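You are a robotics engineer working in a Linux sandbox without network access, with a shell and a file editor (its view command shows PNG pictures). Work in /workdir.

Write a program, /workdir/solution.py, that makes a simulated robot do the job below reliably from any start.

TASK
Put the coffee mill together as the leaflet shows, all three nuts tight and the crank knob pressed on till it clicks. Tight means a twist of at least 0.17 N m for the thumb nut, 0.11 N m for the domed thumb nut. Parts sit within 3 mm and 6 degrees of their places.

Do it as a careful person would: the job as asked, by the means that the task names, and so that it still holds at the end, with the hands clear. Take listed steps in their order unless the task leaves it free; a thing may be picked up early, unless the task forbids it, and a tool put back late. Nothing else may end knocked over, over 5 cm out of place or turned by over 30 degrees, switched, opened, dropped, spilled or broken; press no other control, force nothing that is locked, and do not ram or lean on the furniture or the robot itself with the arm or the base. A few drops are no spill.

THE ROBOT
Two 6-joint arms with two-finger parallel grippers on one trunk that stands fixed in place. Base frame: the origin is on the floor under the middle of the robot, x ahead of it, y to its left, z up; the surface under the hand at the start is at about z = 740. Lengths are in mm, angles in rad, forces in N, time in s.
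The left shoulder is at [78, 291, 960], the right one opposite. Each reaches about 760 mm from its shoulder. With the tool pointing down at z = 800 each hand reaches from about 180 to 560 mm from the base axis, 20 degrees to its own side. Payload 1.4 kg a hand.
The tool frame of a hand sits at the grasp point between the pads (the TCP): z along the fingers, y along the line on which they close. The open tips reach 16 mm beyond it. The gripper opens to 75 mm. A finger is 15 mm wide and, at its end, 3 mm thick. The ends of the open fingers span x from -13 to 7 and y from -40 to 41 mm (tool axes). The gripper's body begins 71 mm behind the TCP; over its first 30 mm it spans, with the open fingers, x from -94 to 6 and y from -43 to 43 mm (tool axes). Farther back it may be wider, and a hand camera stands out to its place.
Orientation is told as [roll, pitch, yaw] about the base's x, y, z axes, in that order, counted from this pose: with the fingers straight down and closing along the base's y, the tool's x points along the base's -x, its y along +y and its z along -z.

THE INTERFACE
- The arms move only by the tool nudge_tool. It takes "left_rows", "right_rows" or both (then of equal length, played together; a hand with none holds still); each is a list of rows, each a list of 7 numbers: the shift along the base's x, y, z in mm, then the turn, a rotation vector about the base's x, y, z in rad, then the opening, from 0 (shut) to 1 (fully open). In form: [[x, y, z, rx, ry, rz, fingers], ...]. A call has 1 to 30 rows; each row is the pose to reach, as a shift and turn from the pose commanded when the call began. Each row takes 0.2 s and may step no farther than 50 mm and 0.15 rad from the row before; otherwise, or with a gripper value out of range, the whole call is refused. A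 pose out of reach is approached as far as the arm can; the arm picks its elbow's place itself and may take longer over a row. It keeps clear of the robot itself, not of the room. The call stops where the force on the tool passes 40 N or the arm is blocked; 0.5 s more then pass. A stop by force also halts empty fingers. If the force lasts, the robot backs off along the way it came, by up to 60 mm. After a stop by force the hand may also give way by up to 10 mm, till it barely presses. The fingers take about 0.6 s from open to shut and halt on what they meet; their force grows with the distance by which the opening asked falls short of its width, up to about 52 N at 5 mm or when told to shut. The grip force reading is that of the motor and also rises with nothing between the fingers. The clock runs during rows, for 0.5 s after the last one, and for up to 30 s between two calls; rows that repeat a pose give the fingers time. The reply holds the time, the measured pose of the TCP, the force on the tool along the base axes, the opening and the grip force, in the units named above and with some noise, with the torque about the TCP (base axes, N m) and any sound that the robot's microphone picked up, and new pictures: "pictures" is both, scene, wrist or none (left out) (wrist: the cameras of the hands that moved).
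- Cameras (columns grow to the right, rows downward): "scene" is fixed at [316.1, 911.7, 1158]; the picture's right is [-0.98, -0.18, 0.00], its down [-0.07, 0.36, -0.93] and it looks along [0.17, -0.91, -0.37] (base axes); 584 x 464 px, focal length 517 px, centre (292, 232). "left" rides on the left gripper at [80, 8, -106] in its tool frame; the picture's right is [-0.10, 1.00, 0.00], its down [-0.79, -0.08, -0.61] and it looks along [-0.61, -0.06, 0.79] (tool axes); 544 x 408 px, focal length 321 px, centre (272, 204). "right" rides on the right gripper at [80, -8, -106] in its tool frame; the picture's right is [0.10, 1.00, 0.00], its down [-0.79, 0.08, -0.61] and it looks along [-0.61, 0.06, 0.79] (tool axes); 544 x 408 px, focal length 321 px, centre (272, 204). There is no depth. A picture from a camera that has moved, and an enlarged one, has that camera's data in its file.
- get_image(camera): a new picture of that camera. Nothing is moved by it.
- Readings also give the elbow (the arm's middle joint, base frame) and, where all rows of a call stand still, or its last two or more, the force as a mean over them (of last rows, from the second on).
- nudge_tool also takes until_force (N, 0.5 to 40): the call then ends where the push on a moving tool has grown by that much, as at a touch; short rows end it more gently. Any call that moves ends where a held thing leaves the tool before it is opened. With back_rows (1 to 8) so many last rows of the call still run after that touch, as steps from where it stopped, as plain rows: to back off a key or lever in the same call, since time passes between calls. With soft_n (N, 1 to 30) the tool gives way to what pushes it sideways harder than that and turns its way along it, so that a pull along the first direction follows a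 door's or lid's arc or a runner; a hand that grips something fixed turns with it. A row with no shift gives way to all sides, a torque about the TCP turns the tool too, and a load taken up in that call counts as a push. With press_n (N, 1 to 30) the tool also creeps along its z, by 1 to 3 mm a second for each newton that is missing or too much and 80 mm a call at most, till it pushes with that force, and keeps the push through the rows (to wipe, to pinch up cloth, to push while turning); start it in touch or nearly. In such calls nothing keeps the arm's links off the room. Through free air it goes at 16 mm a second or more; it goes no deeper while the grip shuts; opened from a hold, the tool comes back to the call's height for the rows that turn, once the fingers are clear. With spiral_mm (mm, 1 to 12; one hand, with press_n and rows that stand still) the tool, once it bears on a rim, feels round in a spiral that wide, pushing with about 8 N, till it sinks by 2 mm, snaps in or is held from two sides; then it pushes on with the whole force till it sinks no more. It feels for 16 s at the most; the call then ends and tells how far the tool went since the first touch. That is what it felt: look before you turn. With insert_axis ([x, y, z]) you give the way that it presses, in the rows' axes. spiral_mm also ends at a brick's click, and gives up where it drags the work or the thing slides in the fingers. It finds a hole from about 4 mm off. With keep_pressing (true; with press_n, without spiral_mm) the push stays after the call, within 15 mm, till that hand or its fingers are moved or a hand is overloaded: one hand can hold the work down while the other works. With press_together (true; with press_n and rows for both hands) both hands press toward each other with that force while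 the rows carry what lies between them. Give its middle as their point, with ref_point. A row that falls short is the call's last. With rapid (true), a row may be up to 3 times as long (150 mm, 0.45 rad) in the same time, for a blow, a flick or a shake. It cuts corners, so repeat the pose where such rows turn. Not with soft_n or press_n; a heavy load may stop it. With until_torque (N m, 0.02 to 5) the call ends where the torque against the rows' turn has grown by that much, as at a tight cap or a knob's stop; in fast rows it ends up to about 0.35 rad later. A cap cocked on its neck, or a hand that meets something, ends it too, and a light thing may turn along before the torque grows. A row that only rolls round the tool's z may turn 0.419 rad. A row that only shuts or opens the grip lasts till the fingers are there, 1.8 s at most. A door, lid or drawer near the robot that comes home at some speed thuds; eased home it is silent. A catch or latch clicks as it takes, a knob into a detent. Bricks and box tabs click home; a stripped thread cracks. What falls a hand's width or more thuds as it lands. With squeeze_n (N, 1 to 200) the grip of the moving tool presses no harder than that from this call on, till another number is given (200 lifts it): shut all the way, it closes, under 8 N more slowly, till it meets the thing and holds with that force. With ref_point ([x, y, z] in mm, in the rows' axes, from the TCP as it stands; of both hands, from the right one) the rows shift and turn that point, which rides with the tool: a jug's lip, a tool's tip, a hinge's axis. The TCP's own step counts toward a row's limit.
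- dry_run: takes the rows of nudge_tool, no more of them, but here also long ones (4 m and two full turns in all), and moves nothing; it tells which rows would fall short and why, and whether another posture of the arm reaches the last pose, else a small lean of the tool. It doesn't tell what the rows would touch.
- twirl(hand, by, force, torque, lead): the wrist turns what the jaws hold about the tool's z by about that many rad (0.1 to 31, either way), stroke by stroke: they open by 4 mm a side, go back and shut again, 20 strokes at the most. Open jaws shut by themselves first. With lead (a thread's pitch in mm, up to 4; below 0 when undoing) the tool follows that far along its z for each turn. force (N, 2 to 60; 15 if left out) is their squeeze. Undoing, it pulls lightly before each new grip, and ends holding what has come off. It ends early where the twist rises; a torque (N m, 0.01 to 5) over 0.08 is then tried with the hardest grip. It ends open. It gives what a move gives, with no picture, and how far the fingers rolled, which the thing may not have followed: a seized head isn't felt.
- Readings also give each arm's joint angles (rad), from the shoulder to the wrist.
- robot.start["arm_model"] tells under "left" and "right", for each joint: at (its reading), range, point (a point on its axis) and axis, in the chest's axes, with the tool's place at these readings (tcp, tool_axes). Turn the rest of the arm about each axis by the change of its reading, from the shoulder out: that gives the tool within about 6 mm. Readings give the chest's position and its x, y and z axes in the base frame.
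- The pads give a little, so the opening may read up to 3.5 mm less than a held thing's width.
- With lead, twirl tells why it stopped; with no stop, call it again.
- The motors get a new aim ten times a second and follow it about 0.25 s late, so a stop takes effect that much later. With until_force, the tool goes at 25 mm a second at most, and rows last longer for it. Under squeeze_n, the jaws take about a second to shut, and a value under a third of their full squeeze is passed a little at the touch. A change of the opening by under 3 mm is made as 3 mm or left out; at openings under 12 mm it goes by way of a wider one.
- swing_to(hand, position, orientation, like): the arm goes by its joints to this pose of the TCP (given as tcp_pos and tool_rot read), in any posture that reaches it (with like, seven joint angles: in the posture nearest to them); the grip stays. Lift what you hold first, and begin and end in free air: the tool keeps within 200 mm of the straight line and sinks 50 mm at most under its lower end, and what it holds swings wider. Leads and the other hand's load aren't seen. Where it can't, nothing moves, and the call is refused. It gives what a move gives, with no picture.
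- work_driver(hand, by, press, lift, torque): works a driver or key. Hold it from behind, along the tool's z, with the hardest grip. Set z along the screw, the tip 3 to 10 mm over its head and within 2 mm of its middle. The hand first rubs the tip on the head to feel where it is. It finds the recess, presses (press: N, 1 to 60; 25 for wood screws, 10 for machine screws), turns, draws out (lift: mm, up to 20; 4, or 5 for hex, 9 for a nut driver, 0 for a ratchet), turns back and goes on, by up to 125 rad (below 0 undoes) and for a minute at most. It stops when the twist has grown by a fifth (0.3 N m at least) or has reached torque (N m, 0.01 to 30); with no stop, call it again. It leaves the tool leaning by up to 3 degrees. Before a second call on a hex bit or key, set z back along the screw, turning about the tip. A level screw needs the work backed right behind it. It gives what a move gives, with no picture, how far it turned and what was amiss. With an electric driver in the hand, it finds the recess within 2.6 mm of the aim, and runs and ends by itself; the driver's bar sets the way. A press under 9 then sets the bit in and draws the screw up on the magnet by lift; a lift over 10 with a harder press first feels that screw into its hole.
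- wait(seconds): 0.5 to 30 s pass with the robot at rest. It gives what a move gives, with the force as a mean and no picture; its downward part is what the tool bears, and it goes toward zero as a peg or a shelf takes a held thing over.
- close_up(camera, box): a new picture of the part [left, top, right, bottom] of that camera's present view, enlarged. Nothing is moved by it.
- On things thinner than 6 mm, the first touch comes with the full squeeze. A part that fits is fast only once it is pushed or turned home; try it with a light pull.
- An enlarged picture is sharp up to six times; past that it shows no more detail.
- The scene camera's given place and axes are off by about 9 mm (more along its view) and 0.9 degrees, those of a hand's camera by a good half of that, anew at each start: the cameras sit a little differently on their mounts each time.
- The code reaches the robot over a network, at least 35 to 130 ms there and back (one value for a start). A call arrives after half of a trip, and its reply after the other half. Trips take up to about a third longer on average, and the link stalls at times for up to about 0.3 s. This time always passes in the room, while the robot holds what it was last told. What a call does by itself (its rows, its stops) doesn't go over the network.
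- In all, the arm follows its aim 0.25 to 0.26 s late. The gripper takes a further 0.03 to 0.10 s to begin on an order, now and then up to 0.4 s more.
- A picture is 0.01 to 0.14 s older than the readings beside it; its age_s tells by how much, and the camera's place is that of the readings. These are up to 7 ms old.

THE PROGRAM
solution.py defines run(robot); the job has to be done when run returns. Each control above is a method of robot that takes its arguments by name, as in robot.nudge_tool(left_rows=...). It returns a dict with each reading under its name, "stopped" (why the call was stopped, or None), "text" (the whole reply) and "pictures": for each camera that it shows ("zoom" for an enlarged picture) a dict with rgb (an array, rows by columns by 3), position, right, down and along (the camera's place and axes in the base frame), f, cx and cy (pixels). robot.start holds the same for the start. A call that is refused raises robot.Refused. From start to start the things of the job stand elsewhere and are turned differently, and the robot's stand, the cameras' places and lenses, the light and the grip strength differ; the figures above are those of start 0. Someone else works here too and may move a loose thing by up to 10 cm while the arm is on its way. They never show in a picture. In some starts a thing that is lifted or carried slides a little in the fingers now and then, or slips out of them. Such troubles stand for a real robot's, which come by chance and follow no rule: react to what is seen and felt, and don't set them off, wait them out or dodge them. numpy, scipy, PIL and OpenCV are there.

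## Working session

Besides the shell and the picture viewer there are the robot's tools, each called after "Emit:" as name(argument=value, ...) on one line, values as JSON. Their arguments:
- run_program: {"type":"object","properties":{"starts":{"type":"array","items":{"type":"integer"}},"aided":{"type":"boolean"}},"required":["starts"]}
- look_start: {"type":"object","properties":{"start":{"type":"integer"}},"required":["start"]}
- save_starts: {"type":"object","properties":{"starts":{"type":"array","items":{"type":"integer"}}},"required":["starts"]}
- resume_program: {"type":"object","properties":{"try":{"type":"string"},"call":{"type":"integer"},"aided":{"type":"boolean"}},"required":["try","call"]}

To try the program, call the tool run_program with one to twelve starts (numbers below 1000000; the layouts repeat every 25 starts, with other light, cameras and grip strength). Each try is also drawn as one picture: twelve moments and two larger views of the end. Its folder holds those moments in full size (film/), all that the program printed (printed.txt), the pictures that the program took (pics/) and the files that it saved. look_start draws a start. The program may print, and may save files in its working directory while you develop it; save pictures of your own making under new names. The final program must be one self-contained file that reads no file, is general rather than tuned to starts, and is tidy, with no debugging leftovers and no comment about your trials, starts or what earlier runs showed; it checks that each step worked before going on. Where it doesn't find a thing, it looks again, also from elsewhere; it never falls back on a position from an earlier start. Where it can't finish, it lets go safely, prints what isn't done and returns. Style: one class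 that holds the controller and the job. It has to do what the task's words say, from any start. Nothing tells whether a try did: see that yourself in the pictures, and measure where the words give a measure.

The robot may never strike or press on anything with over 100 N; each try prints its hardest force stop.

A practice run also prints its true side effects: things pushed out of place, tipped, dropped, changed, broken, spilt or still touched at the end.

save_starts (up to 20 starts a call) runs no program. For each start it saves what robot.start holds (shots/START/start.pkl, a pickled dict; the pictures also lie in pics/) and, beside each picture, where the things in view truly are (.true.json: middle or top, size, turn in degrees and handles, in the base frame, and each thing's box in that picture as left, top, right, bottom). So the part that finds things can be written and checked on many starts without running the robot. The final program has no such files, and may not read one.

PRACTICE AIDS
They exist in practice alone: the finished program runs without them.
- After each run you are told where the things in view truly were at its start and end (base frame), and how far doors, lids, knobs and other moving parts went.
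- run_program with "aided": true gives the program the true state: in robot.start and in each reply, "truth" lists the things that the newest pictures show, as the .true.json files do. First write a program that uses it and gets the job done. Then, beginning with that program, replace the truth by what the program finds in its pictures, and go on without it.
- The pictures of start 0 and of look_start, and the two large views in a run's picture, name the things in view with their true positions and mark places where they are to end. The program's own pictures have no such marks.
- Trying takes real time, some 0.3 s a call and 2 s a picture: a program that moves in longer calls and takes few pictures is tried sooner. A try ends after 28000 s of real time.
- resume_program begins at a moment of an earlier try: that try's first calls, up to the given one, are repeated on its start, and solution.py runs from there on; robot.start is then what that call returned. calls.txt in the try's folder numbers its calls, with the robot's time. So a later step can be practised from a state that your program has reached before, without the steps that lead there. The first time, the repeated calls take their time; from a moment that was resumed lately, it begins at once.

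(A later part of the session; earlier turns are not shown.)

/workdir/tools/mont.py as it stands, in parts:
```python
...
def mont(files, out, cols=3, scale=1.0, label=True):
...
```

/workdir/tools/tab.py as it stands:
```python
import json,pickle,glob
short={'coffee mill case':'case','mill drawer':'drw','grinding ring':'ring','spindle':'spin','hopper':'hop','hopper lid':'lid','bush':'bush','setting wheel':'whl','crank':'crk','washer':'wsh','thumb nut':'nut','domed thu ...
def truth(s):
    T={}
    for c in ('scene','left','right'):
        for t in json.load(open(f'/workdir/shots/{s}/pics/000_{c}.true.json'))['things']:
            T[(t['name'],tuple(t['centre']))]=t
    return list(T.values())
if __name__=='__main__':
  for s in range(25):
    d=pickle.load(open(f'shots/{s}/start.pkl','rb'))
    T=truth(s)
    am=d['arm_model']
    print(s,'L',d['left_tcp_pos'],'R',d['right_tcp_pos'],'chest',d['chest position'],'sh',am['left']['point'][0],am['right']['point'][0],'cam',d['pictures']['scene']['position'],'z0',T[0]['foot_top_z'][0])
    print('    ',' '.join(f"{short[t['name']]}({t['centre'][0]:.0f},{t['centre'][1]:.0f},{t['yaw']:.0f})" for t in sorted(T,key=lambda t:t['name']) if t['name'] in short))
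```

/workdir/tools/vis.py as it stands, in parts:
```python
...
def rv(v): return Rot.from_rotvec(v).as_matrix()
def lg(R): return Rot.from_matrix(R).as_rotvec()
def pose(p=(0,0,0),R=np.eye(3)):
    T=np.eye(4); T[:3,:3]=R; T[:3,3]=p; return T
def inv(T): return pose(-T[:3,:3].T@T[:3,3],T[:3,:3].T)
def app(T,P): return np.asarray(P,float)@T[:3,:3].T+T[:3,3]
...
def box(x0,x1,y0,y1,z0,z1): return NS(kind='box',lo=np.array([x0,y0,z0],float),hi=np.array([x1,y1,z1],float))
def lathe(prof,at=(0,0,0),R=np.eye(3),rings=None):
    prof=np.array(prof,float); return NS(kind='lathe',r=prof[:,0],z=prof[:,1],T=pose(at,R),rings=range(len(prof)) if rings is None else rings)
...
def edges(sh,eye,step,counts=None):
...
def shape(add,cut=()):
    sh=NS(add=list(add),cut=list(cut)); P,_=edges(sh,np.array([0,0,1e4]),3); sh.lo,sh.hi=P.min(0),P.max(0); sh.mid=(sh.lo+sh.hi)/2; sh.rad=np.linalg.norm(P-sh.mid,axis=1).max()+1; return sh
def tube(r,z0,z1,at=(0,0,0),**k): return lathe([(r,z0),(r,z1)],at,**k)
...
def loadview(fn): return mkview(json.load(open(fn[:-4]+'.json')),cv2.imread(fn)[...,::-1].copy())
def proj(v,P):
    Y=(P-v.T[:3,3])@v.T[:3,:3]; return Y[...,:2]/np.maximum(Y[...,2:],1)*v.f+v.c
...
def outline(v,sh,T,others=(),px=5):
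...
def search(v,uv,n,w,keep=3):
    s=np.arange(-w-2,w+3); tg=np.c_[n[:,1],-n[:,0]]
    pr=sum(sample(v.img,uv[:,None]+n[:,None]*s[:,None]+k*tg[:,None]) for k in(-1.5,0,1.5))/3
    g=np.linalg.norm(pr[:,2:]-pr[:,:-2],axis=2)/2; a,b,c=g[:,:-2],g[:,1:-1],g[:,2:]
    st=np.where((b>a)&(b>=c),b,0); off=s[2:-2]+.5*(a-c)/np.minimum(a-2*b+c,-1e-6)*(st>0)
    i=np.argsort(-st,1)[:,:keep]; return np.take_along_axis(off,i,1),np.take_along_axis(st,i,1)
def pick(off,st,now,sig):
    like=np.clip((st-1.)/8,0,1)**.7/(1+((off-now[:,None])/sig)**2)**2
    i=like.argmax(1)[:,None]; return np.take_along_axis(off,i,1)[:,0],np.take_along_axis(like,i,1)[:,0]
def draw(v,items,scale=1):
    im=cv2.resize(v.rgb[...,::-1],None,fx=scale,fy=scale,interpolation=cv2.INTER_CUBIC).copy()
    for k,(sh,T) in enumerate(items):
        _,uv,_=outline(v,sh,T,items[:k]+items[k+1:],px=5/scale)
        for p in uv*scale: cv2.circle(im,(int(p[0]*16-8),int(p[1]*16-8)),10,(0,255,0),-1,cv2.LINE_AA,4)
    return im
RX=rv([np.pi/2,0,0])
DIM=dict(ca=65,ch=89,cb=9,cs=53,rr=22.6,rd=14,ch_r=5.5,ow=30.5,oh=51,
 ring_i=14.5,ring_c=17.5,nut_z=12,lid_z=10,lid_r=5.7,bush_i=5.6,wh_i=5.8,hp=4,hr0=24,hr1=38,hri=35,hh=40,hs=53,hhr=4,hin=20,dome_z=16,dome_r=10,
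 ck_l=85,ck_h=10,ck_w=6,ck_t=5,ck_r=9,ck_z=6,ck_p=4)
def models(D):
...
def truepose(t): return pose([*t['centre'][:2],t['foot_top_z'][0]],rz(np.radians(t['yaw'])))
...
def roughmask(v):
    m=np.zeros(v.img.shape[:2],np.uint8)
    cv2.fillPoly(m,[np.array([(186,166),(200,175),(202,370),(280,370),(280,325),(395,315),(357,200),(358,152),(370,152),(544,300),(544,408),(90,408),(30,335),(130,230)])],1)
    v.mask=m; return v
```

```bash
cd /workdir; cat > old/b2.py <<'E'
import sys,pickle,glob; sys.path.insert(0,'tools')
from vis import *; from kin import Arm,J,rpy2R
from scipy.optimize import least_squares
np.set_printoptions(precision=2,suppress=True,linewidth=170)
def mount(side):
    s=1 if side=='left' else -1
    al=np.array([-.6092,-.06*s,.7908]); al/=np.linalg.norm(al); r=np.array([-.098*s,.9952,0]); r-=al*(r@al); r/=np.linalg.norm(r)
    return pose([80,8*s,-106],np.array([r,np.cross(al,r),al]).T)
out=pickle.load(open(sys.argv[1],'rb'))
for (s,h),(st,D) in out.items():
    A=Arm(st['arm_model'][h],st['chest position']); Mn=mount(h)
    D=[d for d in D if d['q'].n>550 and d['q'].good>.66]
    qs=[A.ik((d['T0']@inv(Mn))[:3,3],(d['T0']@inv(Mn))[:3,:3],np.array(d['r'][h+'_joint angles'])[J])[0] for d in D]
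    def grav(q):
        t,R,P,Ax=A.fk(q,True); pts=[(P[1]+P[2])/2,(P[2]+P[3])/2,P[4],P[5]+R[:,2]*40]; ms=[1.4,1.,.5,.9]; first=[1,2,3,5]
        return np.array([sum(m*Ax[j]@np.cross(p-P[j],[0,0,-9.8e-3]) for p,m,f in zip(pts,ms,first) if f>=j) for j in range(6)])
    G=np.array([grav(q) for q in qs]); L=np.array([d['r']['aim']-q for d,q in zip(D,qs)]); L=np.clip(L/[.004,.012,.01,.006,.007,.006],-1,1); Q=np.array(qs); Q-=Q.mean(0)
    print(s,h,len(D),'G',G.mean(0),G.std(0),'Q',Q.std(0))
    def res(x,use):
        o=[]
        for q,d,g,l,qq in zip(qs,D,G,L,Q):
            dq=x[:6]+use[0]*x[12:18]*(g-G.mean(0))+use[1]*x[18:24]*l+use[2]*x[24:30]*qq
            T=pose(*A.fk(q+dq))@Mn@pose(x[6:9],rv(x[9:12]))
            E=inv(T)@d['T']; c=np.array([0,0,280.])
            o.append(np.r_[(app(E,c)-c)/[.3,.3,.5],np.degrees(lg(E[:3,:3]))/[.15,.15,.06]])
        return np.r_[np.ravel(o),x/np.r_[[.03]*6,[4]*3,[.006]*3,[.01]*18]]
    for use in[(0,0,0),(1,0,0),(0,1,0),(0,0,1),(1,1,0),(1,1,1)]:
        r=least_squares(res,np.zeros(30),args=(use,),loss='soft_l1',x_scale='jac'); x=r.x
        e=r.fun[:-30].reshape(-1,6)*[.3,.3,.5,.15,.15,.06]
        print(' ',use,'rms',np.sqrt((e**2).mean(0)),'off',np.degrees(x[:6]),'mount',x[6:9],np.degrees(x[9:12]))
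        if sum(use)>1: print('       sag',x[12:18]*1000,'play',x[18:24]*1000,'gain',x[24:]*1000)
E
time python3 old/b2.py old/cams9.pkl
```

```text
2 left 19 G [ 0.    7.54  5.22  0.64 -0.   -0.  ] [0.   2.11 0.24 0.29 0.01 0.  ] Q [0.3  0.28 0.41 0.32 0.02 1.04]
  (0, 0, 0) rms [1.58 1.55 1.48 0.46 0.31 0.23] off [ 0.16  0.74 -0.1  -0.29  0.59 -1.32] mount [ 1.72  3.22 -4.01] [-0.73  0.22  0.19]
  (1, 0, 0) rms [1.62 1.4  1.46 0.42 0.32 0.24] off [ 0.16  0.71 -0.41  0.09  0.56 -1.32] mount [ 1.62  2.26 -3.  ] [-0.75  0.26  0.22]
  (0, 1, 0) rms [1.43 1.16 1.24 0.41 0.26 0.22] off [ 0.13  0.52  0.1  -0.34  0.48 -1.44] mount [ 1.75  3.73 -3.11] [-0.71  0.26  0.22]
  (0, 0, 1) rms [1.11 1.27 1.45 0.4  0.28 0.28] off [ 0.12  0.55 -0.22  0.    0.5  -1.4 ] mount [ 1.78  2.3  -2.62] [-0.74  0.3   0.24]
  (1, 1, 0) rms [1.44 1.02 1.25 0.37 0.26 0.22] off [ 0.15  0.26 -0.04  0.02  0.48 -1.41] mount [ 1.61  2.51 -1.25] [-0.68  0.29  0.24]
       sag [-0.   -0.17  3.41  4.11 -0.74  0.  ] play [-3.98  0.21 -0.67 -0.65 -1.75 -1.  ] gain [0. 0. 0. 0. 0. 0.]
  (1, 1, 1) rms [1.18 0.91 1.26 0.36 0.25 0.24] off [ 0.15  0.24 -0.09  0.08  0.46 -1.42] mount [ 1.73  2.31 -1.15] [-0.66  0.31  0.25]
       sag [-0.    4.43 -1.31 -2.46  0.79  0.  ] play [-3.49  0.25 -0.4  -0.07 -1.32 -0.95] gain [ -3.24 -36.5   -2.24 -10.17  -1.57  -0.22]
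2 right 20 G [ 0.    7.98  5.21  0.6   0.01 -0.  ] [0.   2.17 0.24 0.26 0.01 0.  ] Q [0.28 0.3  0.44 0.28 0.02 0.86]
  (0, 0, 0) rms [3.34 4.32 1.51 0.48 0.39 0.19] off [ 0.48  1.86 -0.77  1.06  2.81 -2.44] mount [1.33 7.65 4.54] [-0.53 -0.16 -0.27]
  (1, 0, 0) rms [3.1  3.97 1.39 0.47 0.39 0.21] off [ 0.47  2.17 -1.13  1.19  2.75 -2.41] mount [1.55 7.31 3.85] [-0.55 -0.21 -0.34]
  (0, 1, 0) rms [2.63 3.93 1.14 0.52 0.32 0.16] off [ 0.43  1.67 -0.53  0.94  2.75 -2.55] mount [0.35 7.97 5.26] [-0.43 -0.2  -0.27]
  (0, 0, 1) rms [2.6  3.29 1.14 0.46 0.48 0.25] off [ 0.61  2.06 -0.54  0.55  2.78 -2.27] mount [0.64 8.92 2.56] [-0.51 -0.23 -0.32]
  (1, 1, 0) rms [2.39 3.87 1.15 0.52 0.3  0.19] off [ 0.38  1.81 -0.65  0.99  2.72 -2.57] mount [0.73 8.03 4.92] [-0.46 -0.23 -0.33]
       sag [-0.   -0.89  0.33  6.03 -2.95  0.  ] play [-4.15  1.07  5.59  2.94 -2.99 -0.46] gain [0. 0. 0. 0. 0. 0.]
  (1, 1, 1) rms [1.86 2.83 1.09 0.44 0.43 0.32] off [ 0.5   1.86 -0.85  1.27  2.82 -2.56] mount [1.07 7.27 5.57] [-0.55 -0.2  -0.31]
       sag [  0.   -13.75  18.61   7.89  -3.75   0.  ] play [-4.25  0.72  5.75  2.82 -2.43 -4.63] gain [-19.59  95.47   5.91  16.29   7.25   4.23]
6 left 18 G [ 0.    7.68  5.17  0.56 -0.   -0.  ] [0.   2.47 0.22 0.29 0.01 0.  ] Q [0.25 0.34 0.46 0.33 0.02 1.05]
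  (0, 0, 0) rms [1.77 1.26 1.69 0.52 0.52 0.41] off [ 0.4  -0.13  1.37 -1.79  0.31 -1.12] mount [ 0.07 -2.05  5.33] [-0.12  0.14  0.16]
  (1, 0, 0) rms [1.66 0.88 1.67 0.52 0.46 0.41] off [ 0.37 -0.66  1.42 -1.48  0.22 -1.15] mount [ 0.14 -3.49  7.85] [-0.06  0.18  0.19]
  (0, 1, 0) rms [1.11 1.44 1.59 0.49 0.47 0.32] off [ 0.43 -0.27  1.68 -2.1   0.28 -1.07] mount [-0.07 -1.7   4.73] [-0.05  0.14  0.16]
  (0, 0, 1) rms [1.71 0.92 1.63 0.52 0.43 0.42] off [ 0.41 -0.63  1.47 -1.56  0.26 -1.12] mount [ 0.2  -3.44  7.42] [-0.06  0.17  0.18]
  (1, 1, 0) rms [1.02 0.89 1.47 0.5  0.45 0.31] off [ 0.45 -0.87  1.46 -1.38  0.24 -1.06] mount [-0.19 -4.29  8.5 ] [-0.04  0.17  0.19]
       sag [-0.    2.28 -3.17 10.65  3.26  0.  ] play [-4.01 -1.82 -0.99 -0.83 -1.72 -2.94] gain [0. 0. 0. 0. 0. 0.]
  (1, 1, 1) rms [0.9  0.86 1.48 0.51 0.49 0.28] off [ 0.38 -0.81  1.42 -1.37  0.17 -1.11] mount [-0.38 -4.3   8.26] [-0.07  0.2   0.23]
       sag [ 0.    2.34 -4.89 14.36  2.49  0.  ] play [-4.39 -1.94 -0.96 -0.94 -1.49 -3.57] gain [ 5.51 -1.37  0.09  2.91 -4.75  1.27]
6 right 19 G [0.   6.17 5.21 0.61 0.01 0.  ] [0.   2.94 0.3  0.31 0.02 0.  ] Q [0.27 0.41 0.49 0.27 0.04 0.84]
  (0, 0, 0) rms [1.58 2.64 1.33 0.39 0.24 0.2 ] off [-1.2   0.41  0.54  0.14 -2.    0.94] mount [5.65 0.58 2.56] [-0.38 -0.31 -0.26]
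  (1, 0, 0) rms [1.5  2.62 1.35 0.37 0.23 0.2 ] off [-1.3   0.04  0.22  0.85 -2.14  0.81] mount [ 5.77 -0.73  5.07] [-0.24 -0.4  -0.31]
  (0, 1, 0) rms [1.45 2.14 1.07 0.31 0.26 0.15] off [-1.26  0.42  0.48  0.26 -2.19  0.89] mount [5.65 0.26 2.82] [-0.46 -0.38 -0.3 ]
  (0, 0, 1) rms [1.55 2.34 1.29 0.37 0.22 0.19] off [-1.27  0.    0.15  0.96 -2.06  0.85] mount [ 5.44 -1.32  5.53] [-0.33 -0.35 -0.28]
  (1, 1, 0) rms [1.44 2.12 1.07 0.3  0.25 0.15] off [-1.28  0.34  0.41  0.42 -2.22  0.87] mount [ 5.7  -0.04  3.38] [-0.43 -0.4  -0.31]
       sag [-0.    0.13 -1.94  4.3   6.16  0.  ] play [-3.3  -1.18 -1.96 -1.46 -5.16 -0.39] gain [0. 0. 0. 0. 0. 0.]
  (1, 1, 1) rms [1.49 2.06 0.99 0.31 0.23 0.14] off [-1.29  0.11 -0.    1.06 -2.18  0.84] mount [ 5.65 -1.73  5.6 ] [-0.48 -0.41 -0.31]
       sag [-0.   -2.17  1.71 -1.76  6.23 -0.  ] play [-3.34 -0.98 -2.13 -0.95 -5.34  0.16] gain [  0.78  22.81   3.19  -7.93 -28.93  -0.98]
real	0m42.275s
user	0m42.380s
sys	0m0.060s
```

```bash
cd /workdir; cat > old/b3.py <<'E'
import sys,pickle,glob; sys.path.insert(0,'tools')
from vis import *; from kin import Arm,J,rpy2R
from scipy.optimize import least_squares
np.set_printoptions(precision=2,suppress=True,linewidth=170)
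def mount(side):
    s=1 if side=='left' else -1
    al=np.array([-.6092,-.06*s,.7908]); al/=np.linalg.norm(al); r=np.array([-.098*s,.9952,0]); r-=al*(r@al); r/=np.linalg.norm(r)
    return pose([80,8*s,-106],np.array([r,np.cross(al,r),al]).T)
out=pickle.load(open(sys.argv[1],'rb'))
for (s,h),(st,D) in out.items():
    A=Arm(st['arm_model'][h],st['chest position']); Mn=mount(h)
    D=[d for d in D if d['q'].n>550 and d['q'].good>.66]
    qs=[A.ik((d['T0']@inv(Mn))[:3,3],(d['T0']@inv(Mn))[:3,:3],np.array(d['r'][h+'_joint angles'])[J])[0] for d in D]
    L=np.array([d['r']['aim']-q for d,q in zip(D,qs)]); Ls=np.clip(L/[.004,.012,.01,.006,.007,.006],-1,1)
    # linear model
    rowsA=[];y=[];meta=[]
    for q,d,l in zip(qs,D,Ls):
        t,R,P,Ax=A.fk(q,True); Tc=pose(t,R)@Mn; c=app(Tc,[0,0,280.]); E=d['T']@inv(Tc)
        y.append(np.r_[app(E,c)-c,lg(E[:3,:3])])
        def rot(a,p): return np.r_[np.cross(a,c-p),a]
        def tr(a): return np.r_[a,0,0,0]
        jc=[rot(Ax[j],P[j]) for j in range(6)]
        G={'off':jc,'mt':[tr(R[:,k]) for k in range(3)],'mr':[rot(R[:,k],Tc[:3,3]) for k in range(3)],
           'play':[jc[j]*l[j] for j in range(6)],'bt':[tr(np.eye(3)[k]) for k in range(3)],'br':[rot(np.eye(3)[k],P[0]) for k in range(2)],
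           'len':[tr((P[2]-P[1])/np.linalg.norm(P[2]-P[1])),tr((P[3]-P[2])/np.linalg.norm(P[3]-P[2]))],
           'foc':[tr(Tc[:3,2])*0+tr(Tc[:3,2])*(Tc[2,3]-770)/300/-Tc[2,2]],
           'ecc':[jc[j]*f(q[j]) for j in range(6) for f in(np.sin,np.cos)],
           'tilt':[rot(np.cross(Ax[j],Ax[j+1])/np.linalg.norm(np.cross(Ax[j],Ax[j+1])),P[j+1]) for j in(0,3,4)]+[rot(Ax[2]*0+(P[2]-P[1])/np.linalg.norm(P[2]-P[1]),P[2]),rot((P[3]-P[2])/np.linalg.norm(P[3]-P[2]),P[3])],
           'flange':[rot(R[:,k],P[5]) for k in range(2)]}
        rowsA.append(G)
    y=np.array(y); SG=dict(off=.03,mt=4,mr=.006,play=.005,bt=5,br=.02,len=4,foc=5,ecc=.02,tilt=.02,flange=.03)
    w=1/np.array([.7,.7,.7,.004,.004,.002])
    print(s,h,len(D))
    for extra in[[],['play'],['play','bt'],['play','br'],['play','len'],['play','foc'],['play','ecc'],['play','tilt'],['play','flange'],['play','bt','br'],['play','bt','br','tilt','flange','len']]:
        use=['off','mt','mr']+extra
        X=np.array([np.array([c*SG[k] for k in use for c in G[k]]).T for G in rowsA]); Xw=(X*w[:,None]).reshape(-1,X.shape[2])
        x=np.linalg.solve(Xw.T@Xw+np.eye(X.shape[2]),Xw.T@(y*w).ravel()); e=y-X@x
        i=12; txt=''
        for k in extra:
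            n=len(rowsA[0][k]); txt+=f' {k} {x[i:i+n]*SG[k]*(1 if SG[k]>1 else 1000)}' if k!='play' or len(extra)==1 else ''; i+=n
        print('  ',np.sqrt((e**2).mean(0))*[1,1,1,57,57,57],txt)
E
time python3 old/b3.py old/cams9.pkl
```

```text
2 left 19
   [1.5  1.72 1.23 0.29 0.41 0.33] 
   [0.97 1.49 1.19 0.27 0.38 0.26]  play [-3.77 -0.45 -1.52 -1.61 -1.46 -1.49]
   [0.88 1.12 1.12 0.24 0.41 0.26]  bt [ 3.06 -0.62 -1.38]
   [0.96 1.29 1.   0.19 0.31 0.21]  br [  4.56 -13.45]
   [0.94 1.5  1.12 0.25 0.39 0.26]  len [-0.26  1.28]
   [0.96 1.49 1.16 0.27 0.38 0.26]  foc [1.26]
   [0.89 1.19 0.92 0.27 0.3  0.27]  ecc [-1.98  5.86  0.24 20.56 13.45  1.28  0.92  7.61  1.83 29.69  0.21 -0.52]
   [0.95 1.48 1.2  0.22 0.38 0.19]  tilt [14.   -8.33 -2.13  3.55  1.89]
   [0.97 1.49 1.19 0.27 0.37 0.26]  flange [ -3.89 -11.28]
   [0.88 1.   0.91 0.17 0.32 0.21]  bt [ 2.86  0.03 -2.59] br [  6.11 -10.87]
   [0.82 1.02 0.8  0.17 0.33 0.18]  bt [ 3.85 -0.1   0.53] br [ 5.52 -7.85] tilt [12.38  8.26 15.33  0.76 -1.2 ] flange [ -3.   -10.13] len [-0.6  -0.23]
2 right 20
   [2.2  3.82 3.11 0.66 0.24 0.26] 
   [1.9  3.39 2.57 0.58 0.22 0.19]  play [-4.66 -0.78  2.87 -1.16 -4.3  -0.13]
   [0.57 1.05 2.26 0.48 0.29 0.16]  bt [11.85  0.26 -7.55]
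   [1.65 2.6  1.72 0.3  0.4  0.11]  br [  5.95 -36.14]
   [1.59 3.46 2.24 0.51 0.26 0.18]  len [0.01 5.07]
   [1.97 3.27 2.62 0.58 0.22 0.19]  foc [3.36]
   [1.55 2.07 1.91 0.49 0.27 0.27]  ecc [ -9.33  13.81  -8.37  -9.03 -24.58  -7.41 -19.16  -7.47  14.23 -17.11   3.4   -2.99]
   [1.52 3.14 2.33 0.53 0.24 0.11]  tilt [ 26.4  110.24 -32.22  13.67   5.62]
   [1.9  3.39 2.57 0.58 0.23 0.19]  flange [  2.66 -10.4 ]
   [0.49 0.72 0.44 0.19 0.17 0.09]  bt [11.06  0.28 -5.68] br [ -1.83 -25.87]
   [0.48 0.69 0.38 0.19 0.17 0.08]  bt [10.99  0.6  -3.9 ] br [ -2.44 -25.12] tilt [ 0.33 15.81  9.07  4.33 -1.51] flange [  4.53 -10.12] len [-0.27  0.1 ]
6 left 18
   [1.19 1.46 1.89 0.57 0.54 0.3 ] 
   [1.1  0.83 1.89 0.57 0.46 0.16]  play [-3.95  0.02 -1.74 -1.11 -2.3  -3.31]
   [0.98 0.76 1.64 0.58 0.39 0.16]  bt [-4.23  0.59 -4.91]
   [0.93 1.02 1.6  0.44 0.35 0.14]  br [ -1.56 -22.47]
   [1.09 0.83 1.59 0.59 0.39 0.15]  len [-0.76 -3.56]
   [1.1  0.83 1.89 0.57 0.46 0.16]  foc [0.08]
   [0.94 0.84 1.48 0.59 0.39 0.14]  ecc [  3.21   4.25  12.57 -13.27   5.61   0.62  -1.07   8.3    0.64  18.77  -1.72  -2.74]
   [0.8  0.67 1.73 0.58 0.35 0.13]  tilt [18.17 -7.52 38.24 -5.32 -5.04]
   [1.1  0.83 1.89 0.57 0.46 0.16]  flange [-1.6  -2.85]
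   [0.84 0.57 1.42 0.41 0.31 0.14]  bt [-4.24  1.19 -5.7 ] br [ -4.84 -25.68]
   [0.74 0.65 1.39 0.37 0.3  0.14]  bt [-3.52  1.37 -6.17] br [ -7.01 -27.51] tilt [ 6.77  4.79 10.57 -8.51 -4.13] flange [-1.73  0.2 ] len [0.67 0.09]
6 right 19
   [1.54 2.33 1.77 0.31 0.29 0.21] 
   [1.51 1.36 1.76 0.23 0.28 0.14]  play [-3.05  0.02 -1.89 -1.52 -4.49  0.02]
   [0.59 0.64 1.74 0.27 0.29 0.12]  bt [ 3.73 -3.91 -2.77]
   [1.46 1.32 0.76 0.2  0.23 0.11]  br [ -7.83 -13.24]
   [1.38 1.38 1.74 0.22 0.29 0.14]  len [-1.66  1.44]
   [1.48 1.34 1.8  0.23 0.28 0.14]  foc [1.16]
   [1.27 1.21 1.65 0.23 0.23 0.12]  ecc [-13.34 -21.37   7.38  -2.35  -1.49  -1.5   29.43  38.47 -13.13  23.41  -4.99   4.42]
   [1.36 1.26 1.71 0.26 0.27 0.11]  tilt [ 1.19 35.37  3.47  5.21 -4.03]
   [1.51 1.36 1.76 0.23 0.28 0.14]  flange [ 8.52 -7.23]
   [0.56 0.55 0.65 0.15 0.2  0.11]  bt [ 3.73 -4.15 -4.05] br [ -6.8  -15.55]
   [0.53 0.53 0.63 0.15 0.19 0.1 ]  bt [ 4.3  -3.85 -4.46] br [ -8.94 -14.89] tilt [-5.71 -9.01  2.49  1.19 -0.07] flange [ 6.87 -4.46] len [ 0.01 -0.75]
real	0m0.783s
user	0m0.810s
sys	0m0.086s
```

```bash
cd /workdir; cat > old/b4.py <<'E'
import sys,pickle,glob; sys.path.insert(0,'tools')
from vis import *; from mont import mont; from tab import truth
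out=pickle.load(open('old/cams9.pkl','rb')); M=models(DIM)
want=sys.argv[1].split(','); ims=[]
for (s,h),(st,D) in out.items():
    for d in D:
        if d['of'] in want:
            ims.append(d['z'])
print(len(ims))
mont(ims[:int(sys.argv[2])],'viz/m1.png',4,.85)
E
python3 old/b4.py "spindle,washer,bush" 16; python3 - <<'E'
import sys; sys.path.insert(0,'/workdir/tools')
from tab import truth
for t in truth(6): print(t)
E
```

```text
19
{'name': 'coffee mill case', 'centre': [424.0, 48.0, 794.0], 'size': [146.0, 146.0, 108.0], 'yaw': -99.0, 'tilt': 0, 'foot_top_z': [740.0, 848.0], 'box': [406, 103, 544, 255]}
{'name': 'mill drawer', 'centre': [282.0, 70.0, 763.0], 'size': [70.0, 124.0, 46.0], 'yaw': 1.0, 'tilt': 0, 'foot_top_z': [740.0, 786.0], 'box': [508, 12, 544, 98]}
{'name': 'grinding ring', 'centre': [364.0, -97.0, 752.0], 'size': [44.0, 44.0, 24.0], 'yaw': -122.0, 'tilt': 0, 'foot_top_z': [740.0, 764.0], 'box': [368, 100, 413, 144]}
{'name': 'spindle', 'centre': [481.0, -217.0, 813.0], 'size': [27.0, 27.0, 130.0], 'yaw': -74.0, 'tilt': 0, 'foot_top_z': [748.0, 878.0], 'box': [269, 200, 290, 276]}
{'name': 'hopper', 'centre': [499.0, 235.0, 760.0], 'size': [126.0, 126.0, 40.0], 'yaw': 103.0, 'tilt': 0, 'foot_top_z': [740.0, 780.0]}
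{'name': 'hopper lid', 'centre': [350.0, 195.0, 751.0], 'size': [80.0, 80.0, 22.0], 'yaw': -172.0, 'tilt': 0, 'foot_top_z': [740.0, 762.0]}
{'name': 'bush', 'centre': [280.0, -45.0, 745.0], 'size': [18.0, 18.0, 10.0], 'yaw': -95.0, 'tilt': 0, 'foot_top_z': [740.0, 750.0], 'box': [449, 33, 472, 55]}
{'name': 'setting wheel', 'centre': [549.0, -71.0, 744.0], 'size': [36.0, 36.0, 8.0], 'yaw': 52.0, 'tilt': 0, 'foot_top_z': [740.0, 748.0]}
{'name': 'crank', 'centre': [255.0, 224.0, 750.0], 'size': [105.0, 22.0, 21.0], 'yaw': -108.0, 'tilt': 0, 'foot_top_z': [740.0, 761.0]}
{'name': 'washer', 'centre': [431.0, -231.0, 774.0], 'size': [20.0, 20.0, 3.0], 'yaw': -74.0, 'tilt': 0, 'foot_top_z': [773.0, 776.0], 'box': [263, 171, 280, 186]}
{'name': 'thumb nut', 'centre': [251.0, -290.0, 752.0], 'size': [22.0, 22.0, 24.0], 'yaw': -105.0, 'tilt': 0, 'foot_top_z': [740.0, 764.0], 'box': [205, 0, 230, 11]}
{'name': 'thumb nut', 'centre': [452.0, -69.0, 752.0], 'size': [22.0, 22.0, 24.0], 'yaw': 134.0, 'tilt': 0, 'foot_top_z': [740.0, 764.0], 'box': [383, 176, 403, 198]}
{'name': 'domed thumb nut', 'centre': [340.0, -201.0, 751.0], 'size': [24.0, 24.0, 23.0], 'yaw': 164.0, 'tilt': 0, 'foot_top_z': [740.0, 763.0], 'box': [291, 83, 315, 109]}
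{'name': 'crank knob', 'centre': [279.0, -188.0, 757.0], 'size': [30.0, 30.0, 34.0], 'yaw': 19.0, 'tilt': 0, 'foot_top_z': [740.0, 773.0], 'box': [310, 19, 343, 56]}
{'name': 'bamboo peg', 'centre': [315.0, -305.0, 790.0], 'size': [12.0, 12.0, 90.0], 'yaw': -90.0, 'tilt': 0, 'foot_top_z': [745.0, 835.0], 'box': [186, 65, 210, 103]}
{'name': 'bamboo peg', 'centre': [357.0, -305.0, 790.0], 'size': [12.0, 12.0, 90.0], 'yaw': -90.0, 'tilt': 0, 'foot_top_z': [745.0, 835.0], 'box': [190, 107, 212, 149]}
```

View /workdir/viz/m1.png

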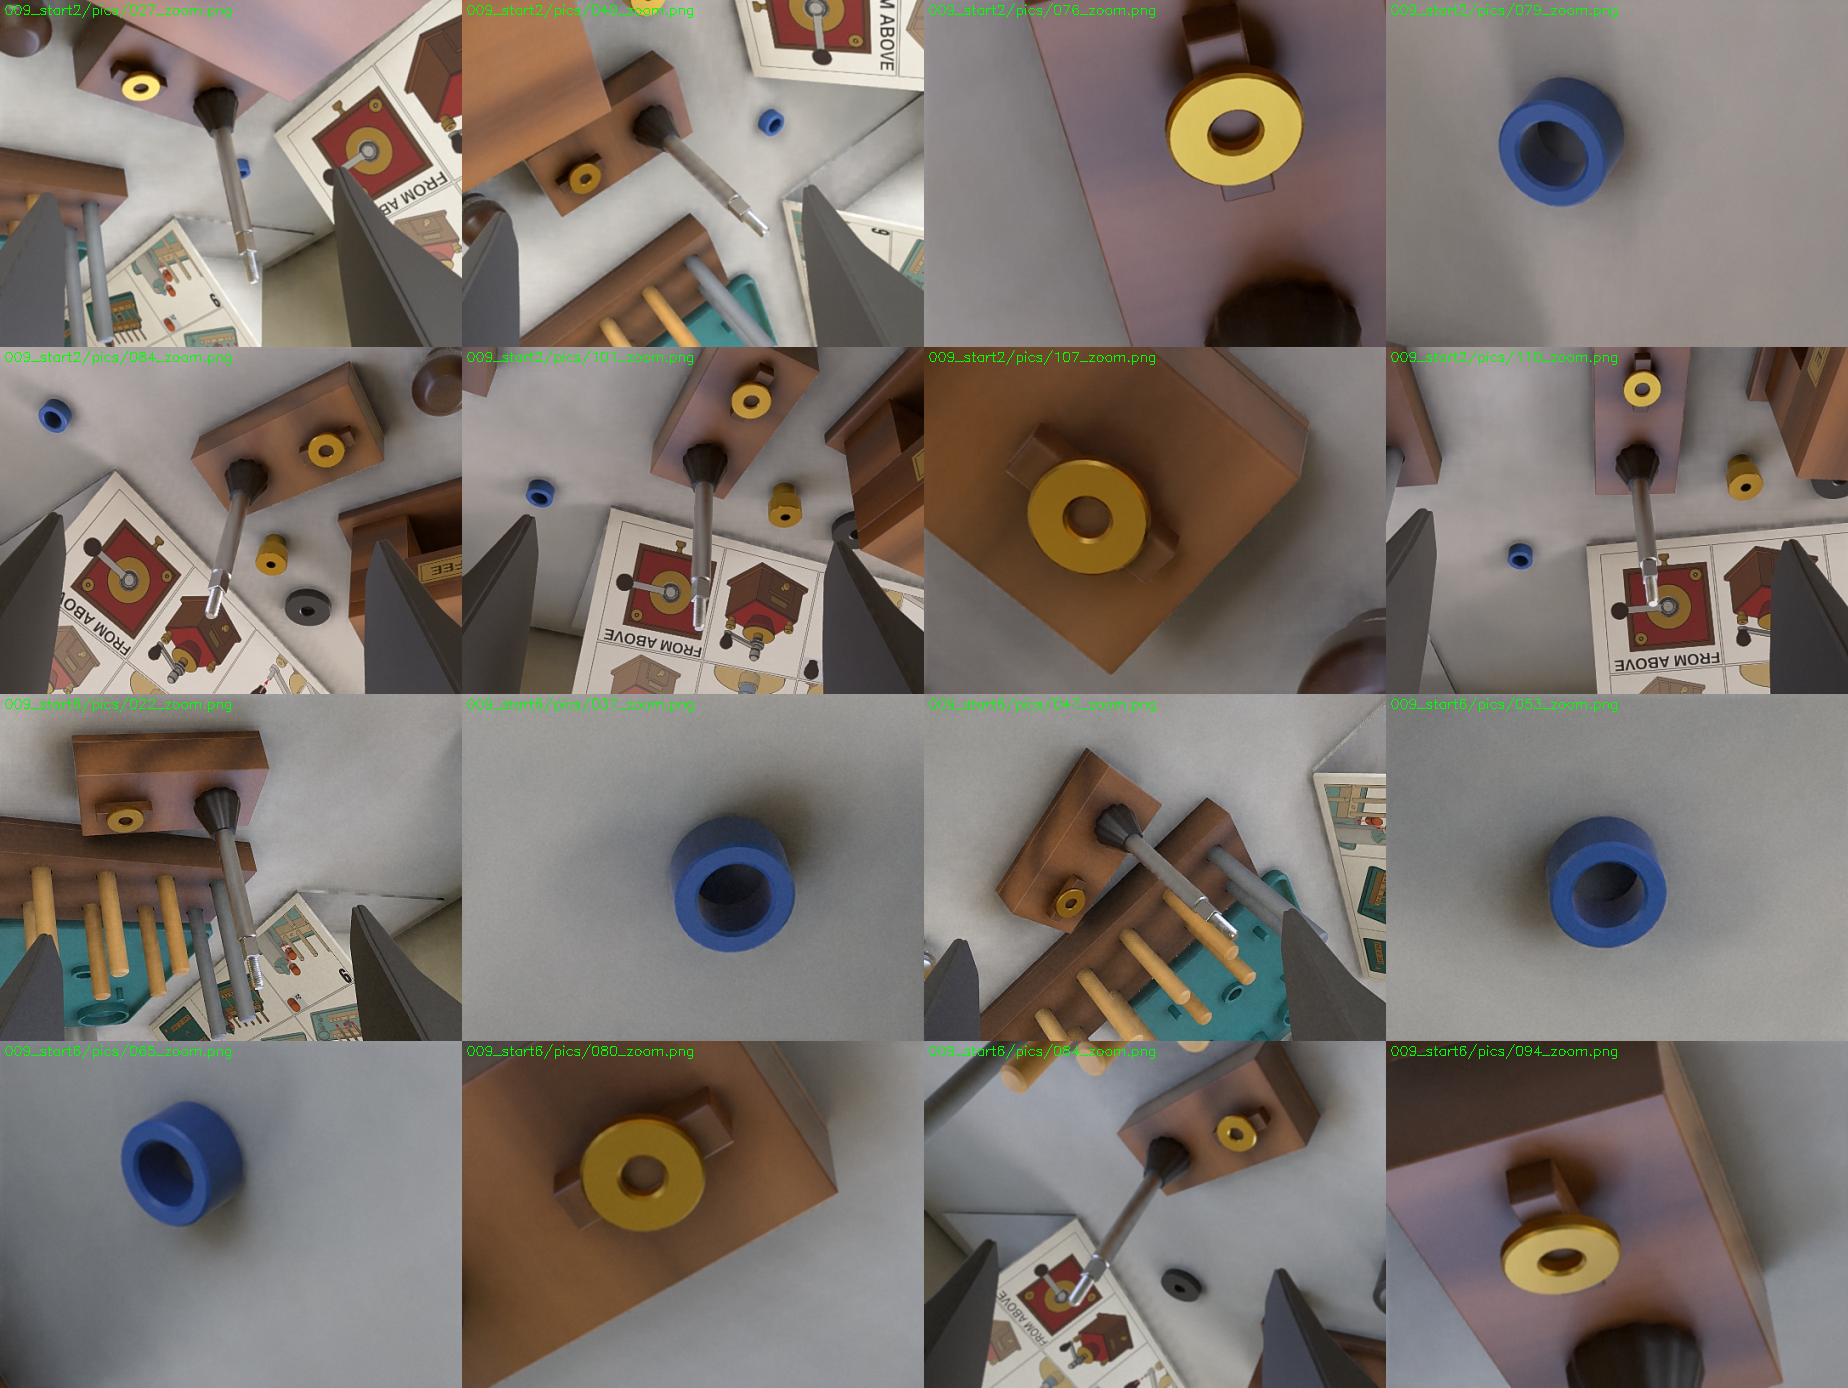

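```bash
cd /workdir; cat > old/b5.py <<'E'
import sys,pickle,glob; sys.path.insert(0,'tools')
from vis import *; from mont import mont; from tab import truth
np.set_printoptions(precision=2,suppress=True,linewidth=170)
out=pickle.load(open('old/cams9.pkl','rb')); M=models(DIM)
P={
'coffee mill case':(dict(b=73,bz=9,a=65,h=89,s=53,sr=3,sz=108,rr=22.6,rd=75,hr=5.5,ow=30.5,oh=51),lambda d:shape([box(-d.b,d.b,-d.b,d.b,0,d.bz),box(-d.a,d.a,-d.a,d.a,d.bz,d.h)]+[tube(d.sr,d.h,d.sz,(k*d.s,k*d.s,0)) for k in(1,-1)],[box(-d.ow,d.ow,-d.a,32,d.bz,d.oh),tube(d.rr,d.rd,d.h),tube(d.hr,55,d.rd)])),
'grinding ring':(dict(r=22,i=14.5,c=17.5,cz=21,h=24),lambda d:shape([tube(d.r,0,d.h)],[lathe([(d.i,0),(d.i,d.cz),(d.c,d.h)])])),
'thumb nut':(dict(r0=8,z=12,r=11,h=24,i=3.4),lambda d:shape([tube(d.r0,0,d.z),tube(d.r,d.z,d.h)],[tube(d.i,0,d.h)])),
'hopper lid':(dict(r=40,z0=6,z=10,hub=11,h=22,i=5.7),lambda d:shape([tube(30,0,d.z0),tube(d.r,d.z0,d.z),tube(d.hub,d.z,d.h)],[tube(d.i,0,d.h)])),
'bush':(dict(r=9,h=10,i=5.6),lambda d:shape([tube(d.r,0,d.h)],[tube(d.i,0,d.h)])),
'setting wheel':(dict(r=18,h=8,i=5.6),lambda d:shape([tube(d.r,0,d.h)],[tube(d.i,0,d.h)])),
'washer':(dict(r=10,h=3,i=3.7),lambda d:shape([tube(d.r,0,d.h)],[tube(d.i,0,d.h)])),
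'crank knob':(dict(r0=9,r1=9,r2=13,r3=15,r4=14,r5=11,r6=7,h=33.5),lambda d:shape([lathe([(d.r0,0),(d.r1,7),(d.r2,14),(d.r3,20),(d.r4,26),(d.r5,31),(d.r6,d.h)],rings=[0,6])])),
'domed thumb nut':(dict(r=12,z=14,r1=9.5,r2=8,r3=4.5),lambda d:shape([tube(d.r,0,d.z),lathe([(d.r1,d.z),(d.r2,18.5),(d.r3,22),(0.1,23)],rings=[0])])),
'hopper':(dict(a=63,p=4,r0=24,r1=38,ri=35,h=40,s=53,hr=4,r2=20),lambda d:shape([box(-d.a,d.a,-d.a,d.a,0,d.p),lathe([(d.r0,d.p),(d.r1,d.h)])],[lathe([(d.r2,0),(d.ri,d.h)])]+[tube(d.hr,0,d.p,(k*d.s,k*d.s,0)) for k in(1,-1)])),
'spindle':(dict(c0=13.4,z0=17,c1=7.8,z1=37,r=5,z2=102,q=3.5,z3=113,t=3,h=130),lambda d:shape([lathe([(d.c0,d.z0),(d.c1,d.z1)]),tube(d.r,d.z1,d.z2),box(-d.q,d.q,-d.q,d.q,d.z2,d.z3),tube(d.t,d.z3,d.h)])),
'mill drawer':(dict(w=29.5,f=-33,b=62,h=40,pw=35,pf=-40,ph=46,iw=25.5,ib=58,kz=22,kr=9,k0=54,k1=62,ks=4,ifr=-33.01),lambda d:shape([box(-d.w,d.w,d.f,d.b,0,d.h),box(-d.pw,d.pw,d.pf,d.f,0,d.ph),lathe([(d.ks,-d.pf),(d.ks,d.k0)],(0,0,d.kz),RX),lathe([(d.kr,d.k0),(d.kr,d.k1)],(0,0,d.kz),RX)],[box(-d.iw,d.iw,d.f,d.ib,4,d.h)])),
'crank':(dict(x0=-41.5,r=11,h=10,w=6,t=5,x1=43.5,r1=9,z1=6,p=4,ph=21,q=3.9),lambda d:shape([tube(d.r,0,d.h,(d.x0,0,0)),box(d.x0+8,d.x1-5,-d.w,d.w,0,d.t),tube(d.r1,0,d.z1,(d.x1,0,0)),tube(d.p,d.z1,d.ph,(d.x1,0,0))],[box(d.x0-d.q,d.x0+d.q,-d.q,d.q,0,d.h)])),
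}
exec(open('old/b5x.py').read())
ims=[]
for name in sys.argv[1].split(','):
    d0,mk=P[name]; keys=list(d0); x=np.array([d0[k] for k in keys],float); x0=x.copy(); V=[]
    for (s,h),(st,D) in out.items():
        T=truth(s); items=[(M[t['name']],truepose(t),t['name']) for t in T if t['name'] in M]
        for d in D:
            if d['q'].good<.66 or d['q'].n<450: continue
            for f in (d['z'],d['f']):
                v=loadview(f); v.T=d['T']
                if f==d['f']:
                    if name!='crank': continue
                    roughmask(v)
                for k,(sh,Tp,n) in enumerate(items):
                    u=proj(v,app(Tp,sh.mid))
                    if n==name and 60<u[0]<480 and 50<u[1]<350 and (f==d['z'] or u[1]<200): V.append([v,Tp,[i[:2] for j,i in enumerate(items) if j!=k],np.zeros(3)])
    S=lambda x:mk(NS(**dict(zip(keys,x))))
    for it,wmm in enumerate((2.5,2,1.5,1.5,1,1,.8,.8,.6)):
        sh=S(x); shs=[S(x+np.eye(len(x))[i]*1e-4) for i in range(len(x))]; n=len(x); H=np.eye(n)/3**2; b=(x0-x)/3**2; gs=[]
        for e in V:
            v,Tp,oth,sf=e; Tq=Tp.copy(); Tq[:3,3]+=sf; eye=v.T[:3,3]; dist=np.linalg.norm(app(Tq,sh.mid)-eye); k=v.f/dist; step=5/k
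            Pa,_=edges(sh,app(inv(Tq),eye),step); Pv,uv,nn=outline(v,sh,Tq,oth,5)
            if len(Pv)<10: continue
            from scipy.spatial import cKDTree
            idx=cKDTree(Pa).query(Pv)[1]; cols=[]
            for s2 in shs:
                Pb,_=edges(s2,app(inv(Tq),eye),step)
                cols.append(((proj(v,app(Tq,Pb[idx]))-uv)*nn).sum(1)/1e-4 if len(Pb)==len(Pa) else np.zeros(len(idx)))
            Jd=np.array(cols).T/k; Js=np.array([((proj(v,app(Tq,Pv)+np.eye(3)[i]*1e-3)-uv)*nn).sum(1)/1e-3 for i in range(3)]).T/k
            w=max(2,int(wmm*k)); off,st=search(v,uv,nn,w); off=off/k; dd=np.zeros(3); pr=np.diag([1,1,4.])
            for sg in np.geomspace(wmm*.6,max(wmm*.25,.7/k),6):
                o,wt=pick(off,st,Js@dd,sg); wt=wt/max(sg,.3)**2*.2; dd=np.linalg.solve(Js.T@(Js*wt[:,None])+pr,Js.T@(wt*o)-pr@sf)
            e[3]=sf+dd; r=o-Js@dd; gs.append((np.abs(r)<.4).mean())
            if it>0:
                Hs=np.linalg.inv(Js.T@(Js*wt[:,None])+pr); C=Jd.T@(Js*wt[:,None]); H+=Jd.T@(Jd*wt[:,None])-C@Hs@C.T; b+=Jd.T@(wt*r)
        x=x+np.linalg.solve(H,b)
    print(name,len(V),'good',np.mean(gs).round(2),' '.join(f'{k}={a:.2f}±{s:.2f}' for k,a,s in zip(keys,x,np.sqrt(np.diag(np.linalg.inv(H))))),'shift',np.mean([e[3] for e in V],0))
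    V.sort(key=lambda e:-e[0].f)
    for v,Tp,oth,sf in V[:int(sys.argv[2])]:
        Tq=Tp.copy(); Tq[:3,3]+=sf; ims.append(draw(v,[(S(x),Tq)]))
mont(ims,'viz/m1.png',3,1)
E
touch old/b5x.py; time python3 old/b5.py "coffee mill case,grinding ring,thumb nut,hopper lid,bush,setting wheel,washer,crank knob,domed thumb nut,hopper,spindle,mill drawer" 1
```

```text
coffee mill case 14 good 0.67 b=72.96±0.06 bz=8.71±0.13 a=65.04±0.04 h=89.05±0.10 s=52.65±0.06 sr=2.85±0.05 sz=107.43±0.17 rr=22.45±0.04 rd=74.26±0.19 hr=5.69±0.18 ow=30.30±0.08 oh=51.11±0.20 shift [ 0.5  -0.12  0.07]
grinding ring 10 good 0.97 r=21.85±0.03 i=14.40±0.03 c=17.48±0.03 cz=20.47±0.12 h=23.35±0.12 shift [-0.14 -0.23  0.01]
thumb nut 25 good 0.74 r0=7.85±0.07 z=12.06±0.16 r=10.96±0.03 h=23.32±0.13 i=3.13±0.07 shift [-0.01 -0.04 -0.01]
hopper lid 7 good 0.81 r=39.44±0.07 z0=5.54±0.48 z=9.04±0.47 hub=10.87±0.06 h=21.99±0.46 i=5.43±0.07 shift [-0.3   0.19 -0.02]
bush 9 good 0.93 r=9.01±0.03 h=8.94±0.13 i=5.54±0.05 shift [ 0.16 -0.5   0.04]
setting wheel 19 good 0.74 r=18.02±0.04 h=6.87±0.12 i=5.54±0.07 shift [ 0.23 -0.01  0.04]
washer 12 good 0.78 r=9.99±0.04 h=1.94±0.12 i=3.56±0.06 shift [ 0.07 -0.06  0.05]
crank knob 8 good 0.73 r0=9.18±0.18 r1=7.69±1.17 r2=13.77±0.33 r3=15.41±0.19 r4=14.67±0.33 r5=10.86±0.53 r6=7.65±0.11 h=32.97±0.35 shift [-0.18  0.08 -0.04]
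domed thumb nut 4 good 0.84 r=12.10±0.06 z=14.24±0.20 r1=9.34±0.10 r2=8.14±0.32 r3=5.09±0.79 shift [-0.16  0.33  0.06]
hopper 6 good 0.58 a=63.00±0.07 p=3.35±0.14 r0=24.18±0.18 r1=38.42±0.07 ri=35.25±0.07 h=40.30±0.14 s=52.25±0.11 hr=3.62±0.11 r2=20.27±0.14 shift [0.2  0.17 0.06]
spindle 7 good 0.63 c0=13.73±0.13 z0=17.08±0.52 c1=7.45±0.15 z1=37.37±0.56 r=4.82±0.04 z2=102.60±0.38 q=3.35±0.07 z3=113.26±0.37 t=2.97±0.07 h=129.48±0.36 shift [ 0.18  0.08 -0.01]
mill drawer 9 good 0.63 w=28.96±0.04 f=-33.09±0.34 b=61.89±0.35 h=39.09±0.12 pw=34.95±0.06 pf=-39.85±0.33 ph=46.31±0.14 iw=24.93±0.04 ib=58.99±0.35 kz=22.80±0.27 kr=8.44±0.12 k0=53.42±0.38 k1=61.71±0.36 ks=3.72±0.15 ifr=-33.01±3.00 shift [ 0.18  0.06 -0.05]
real	0m32.285s
user	0m31.360s
sys	0m0.977s
```

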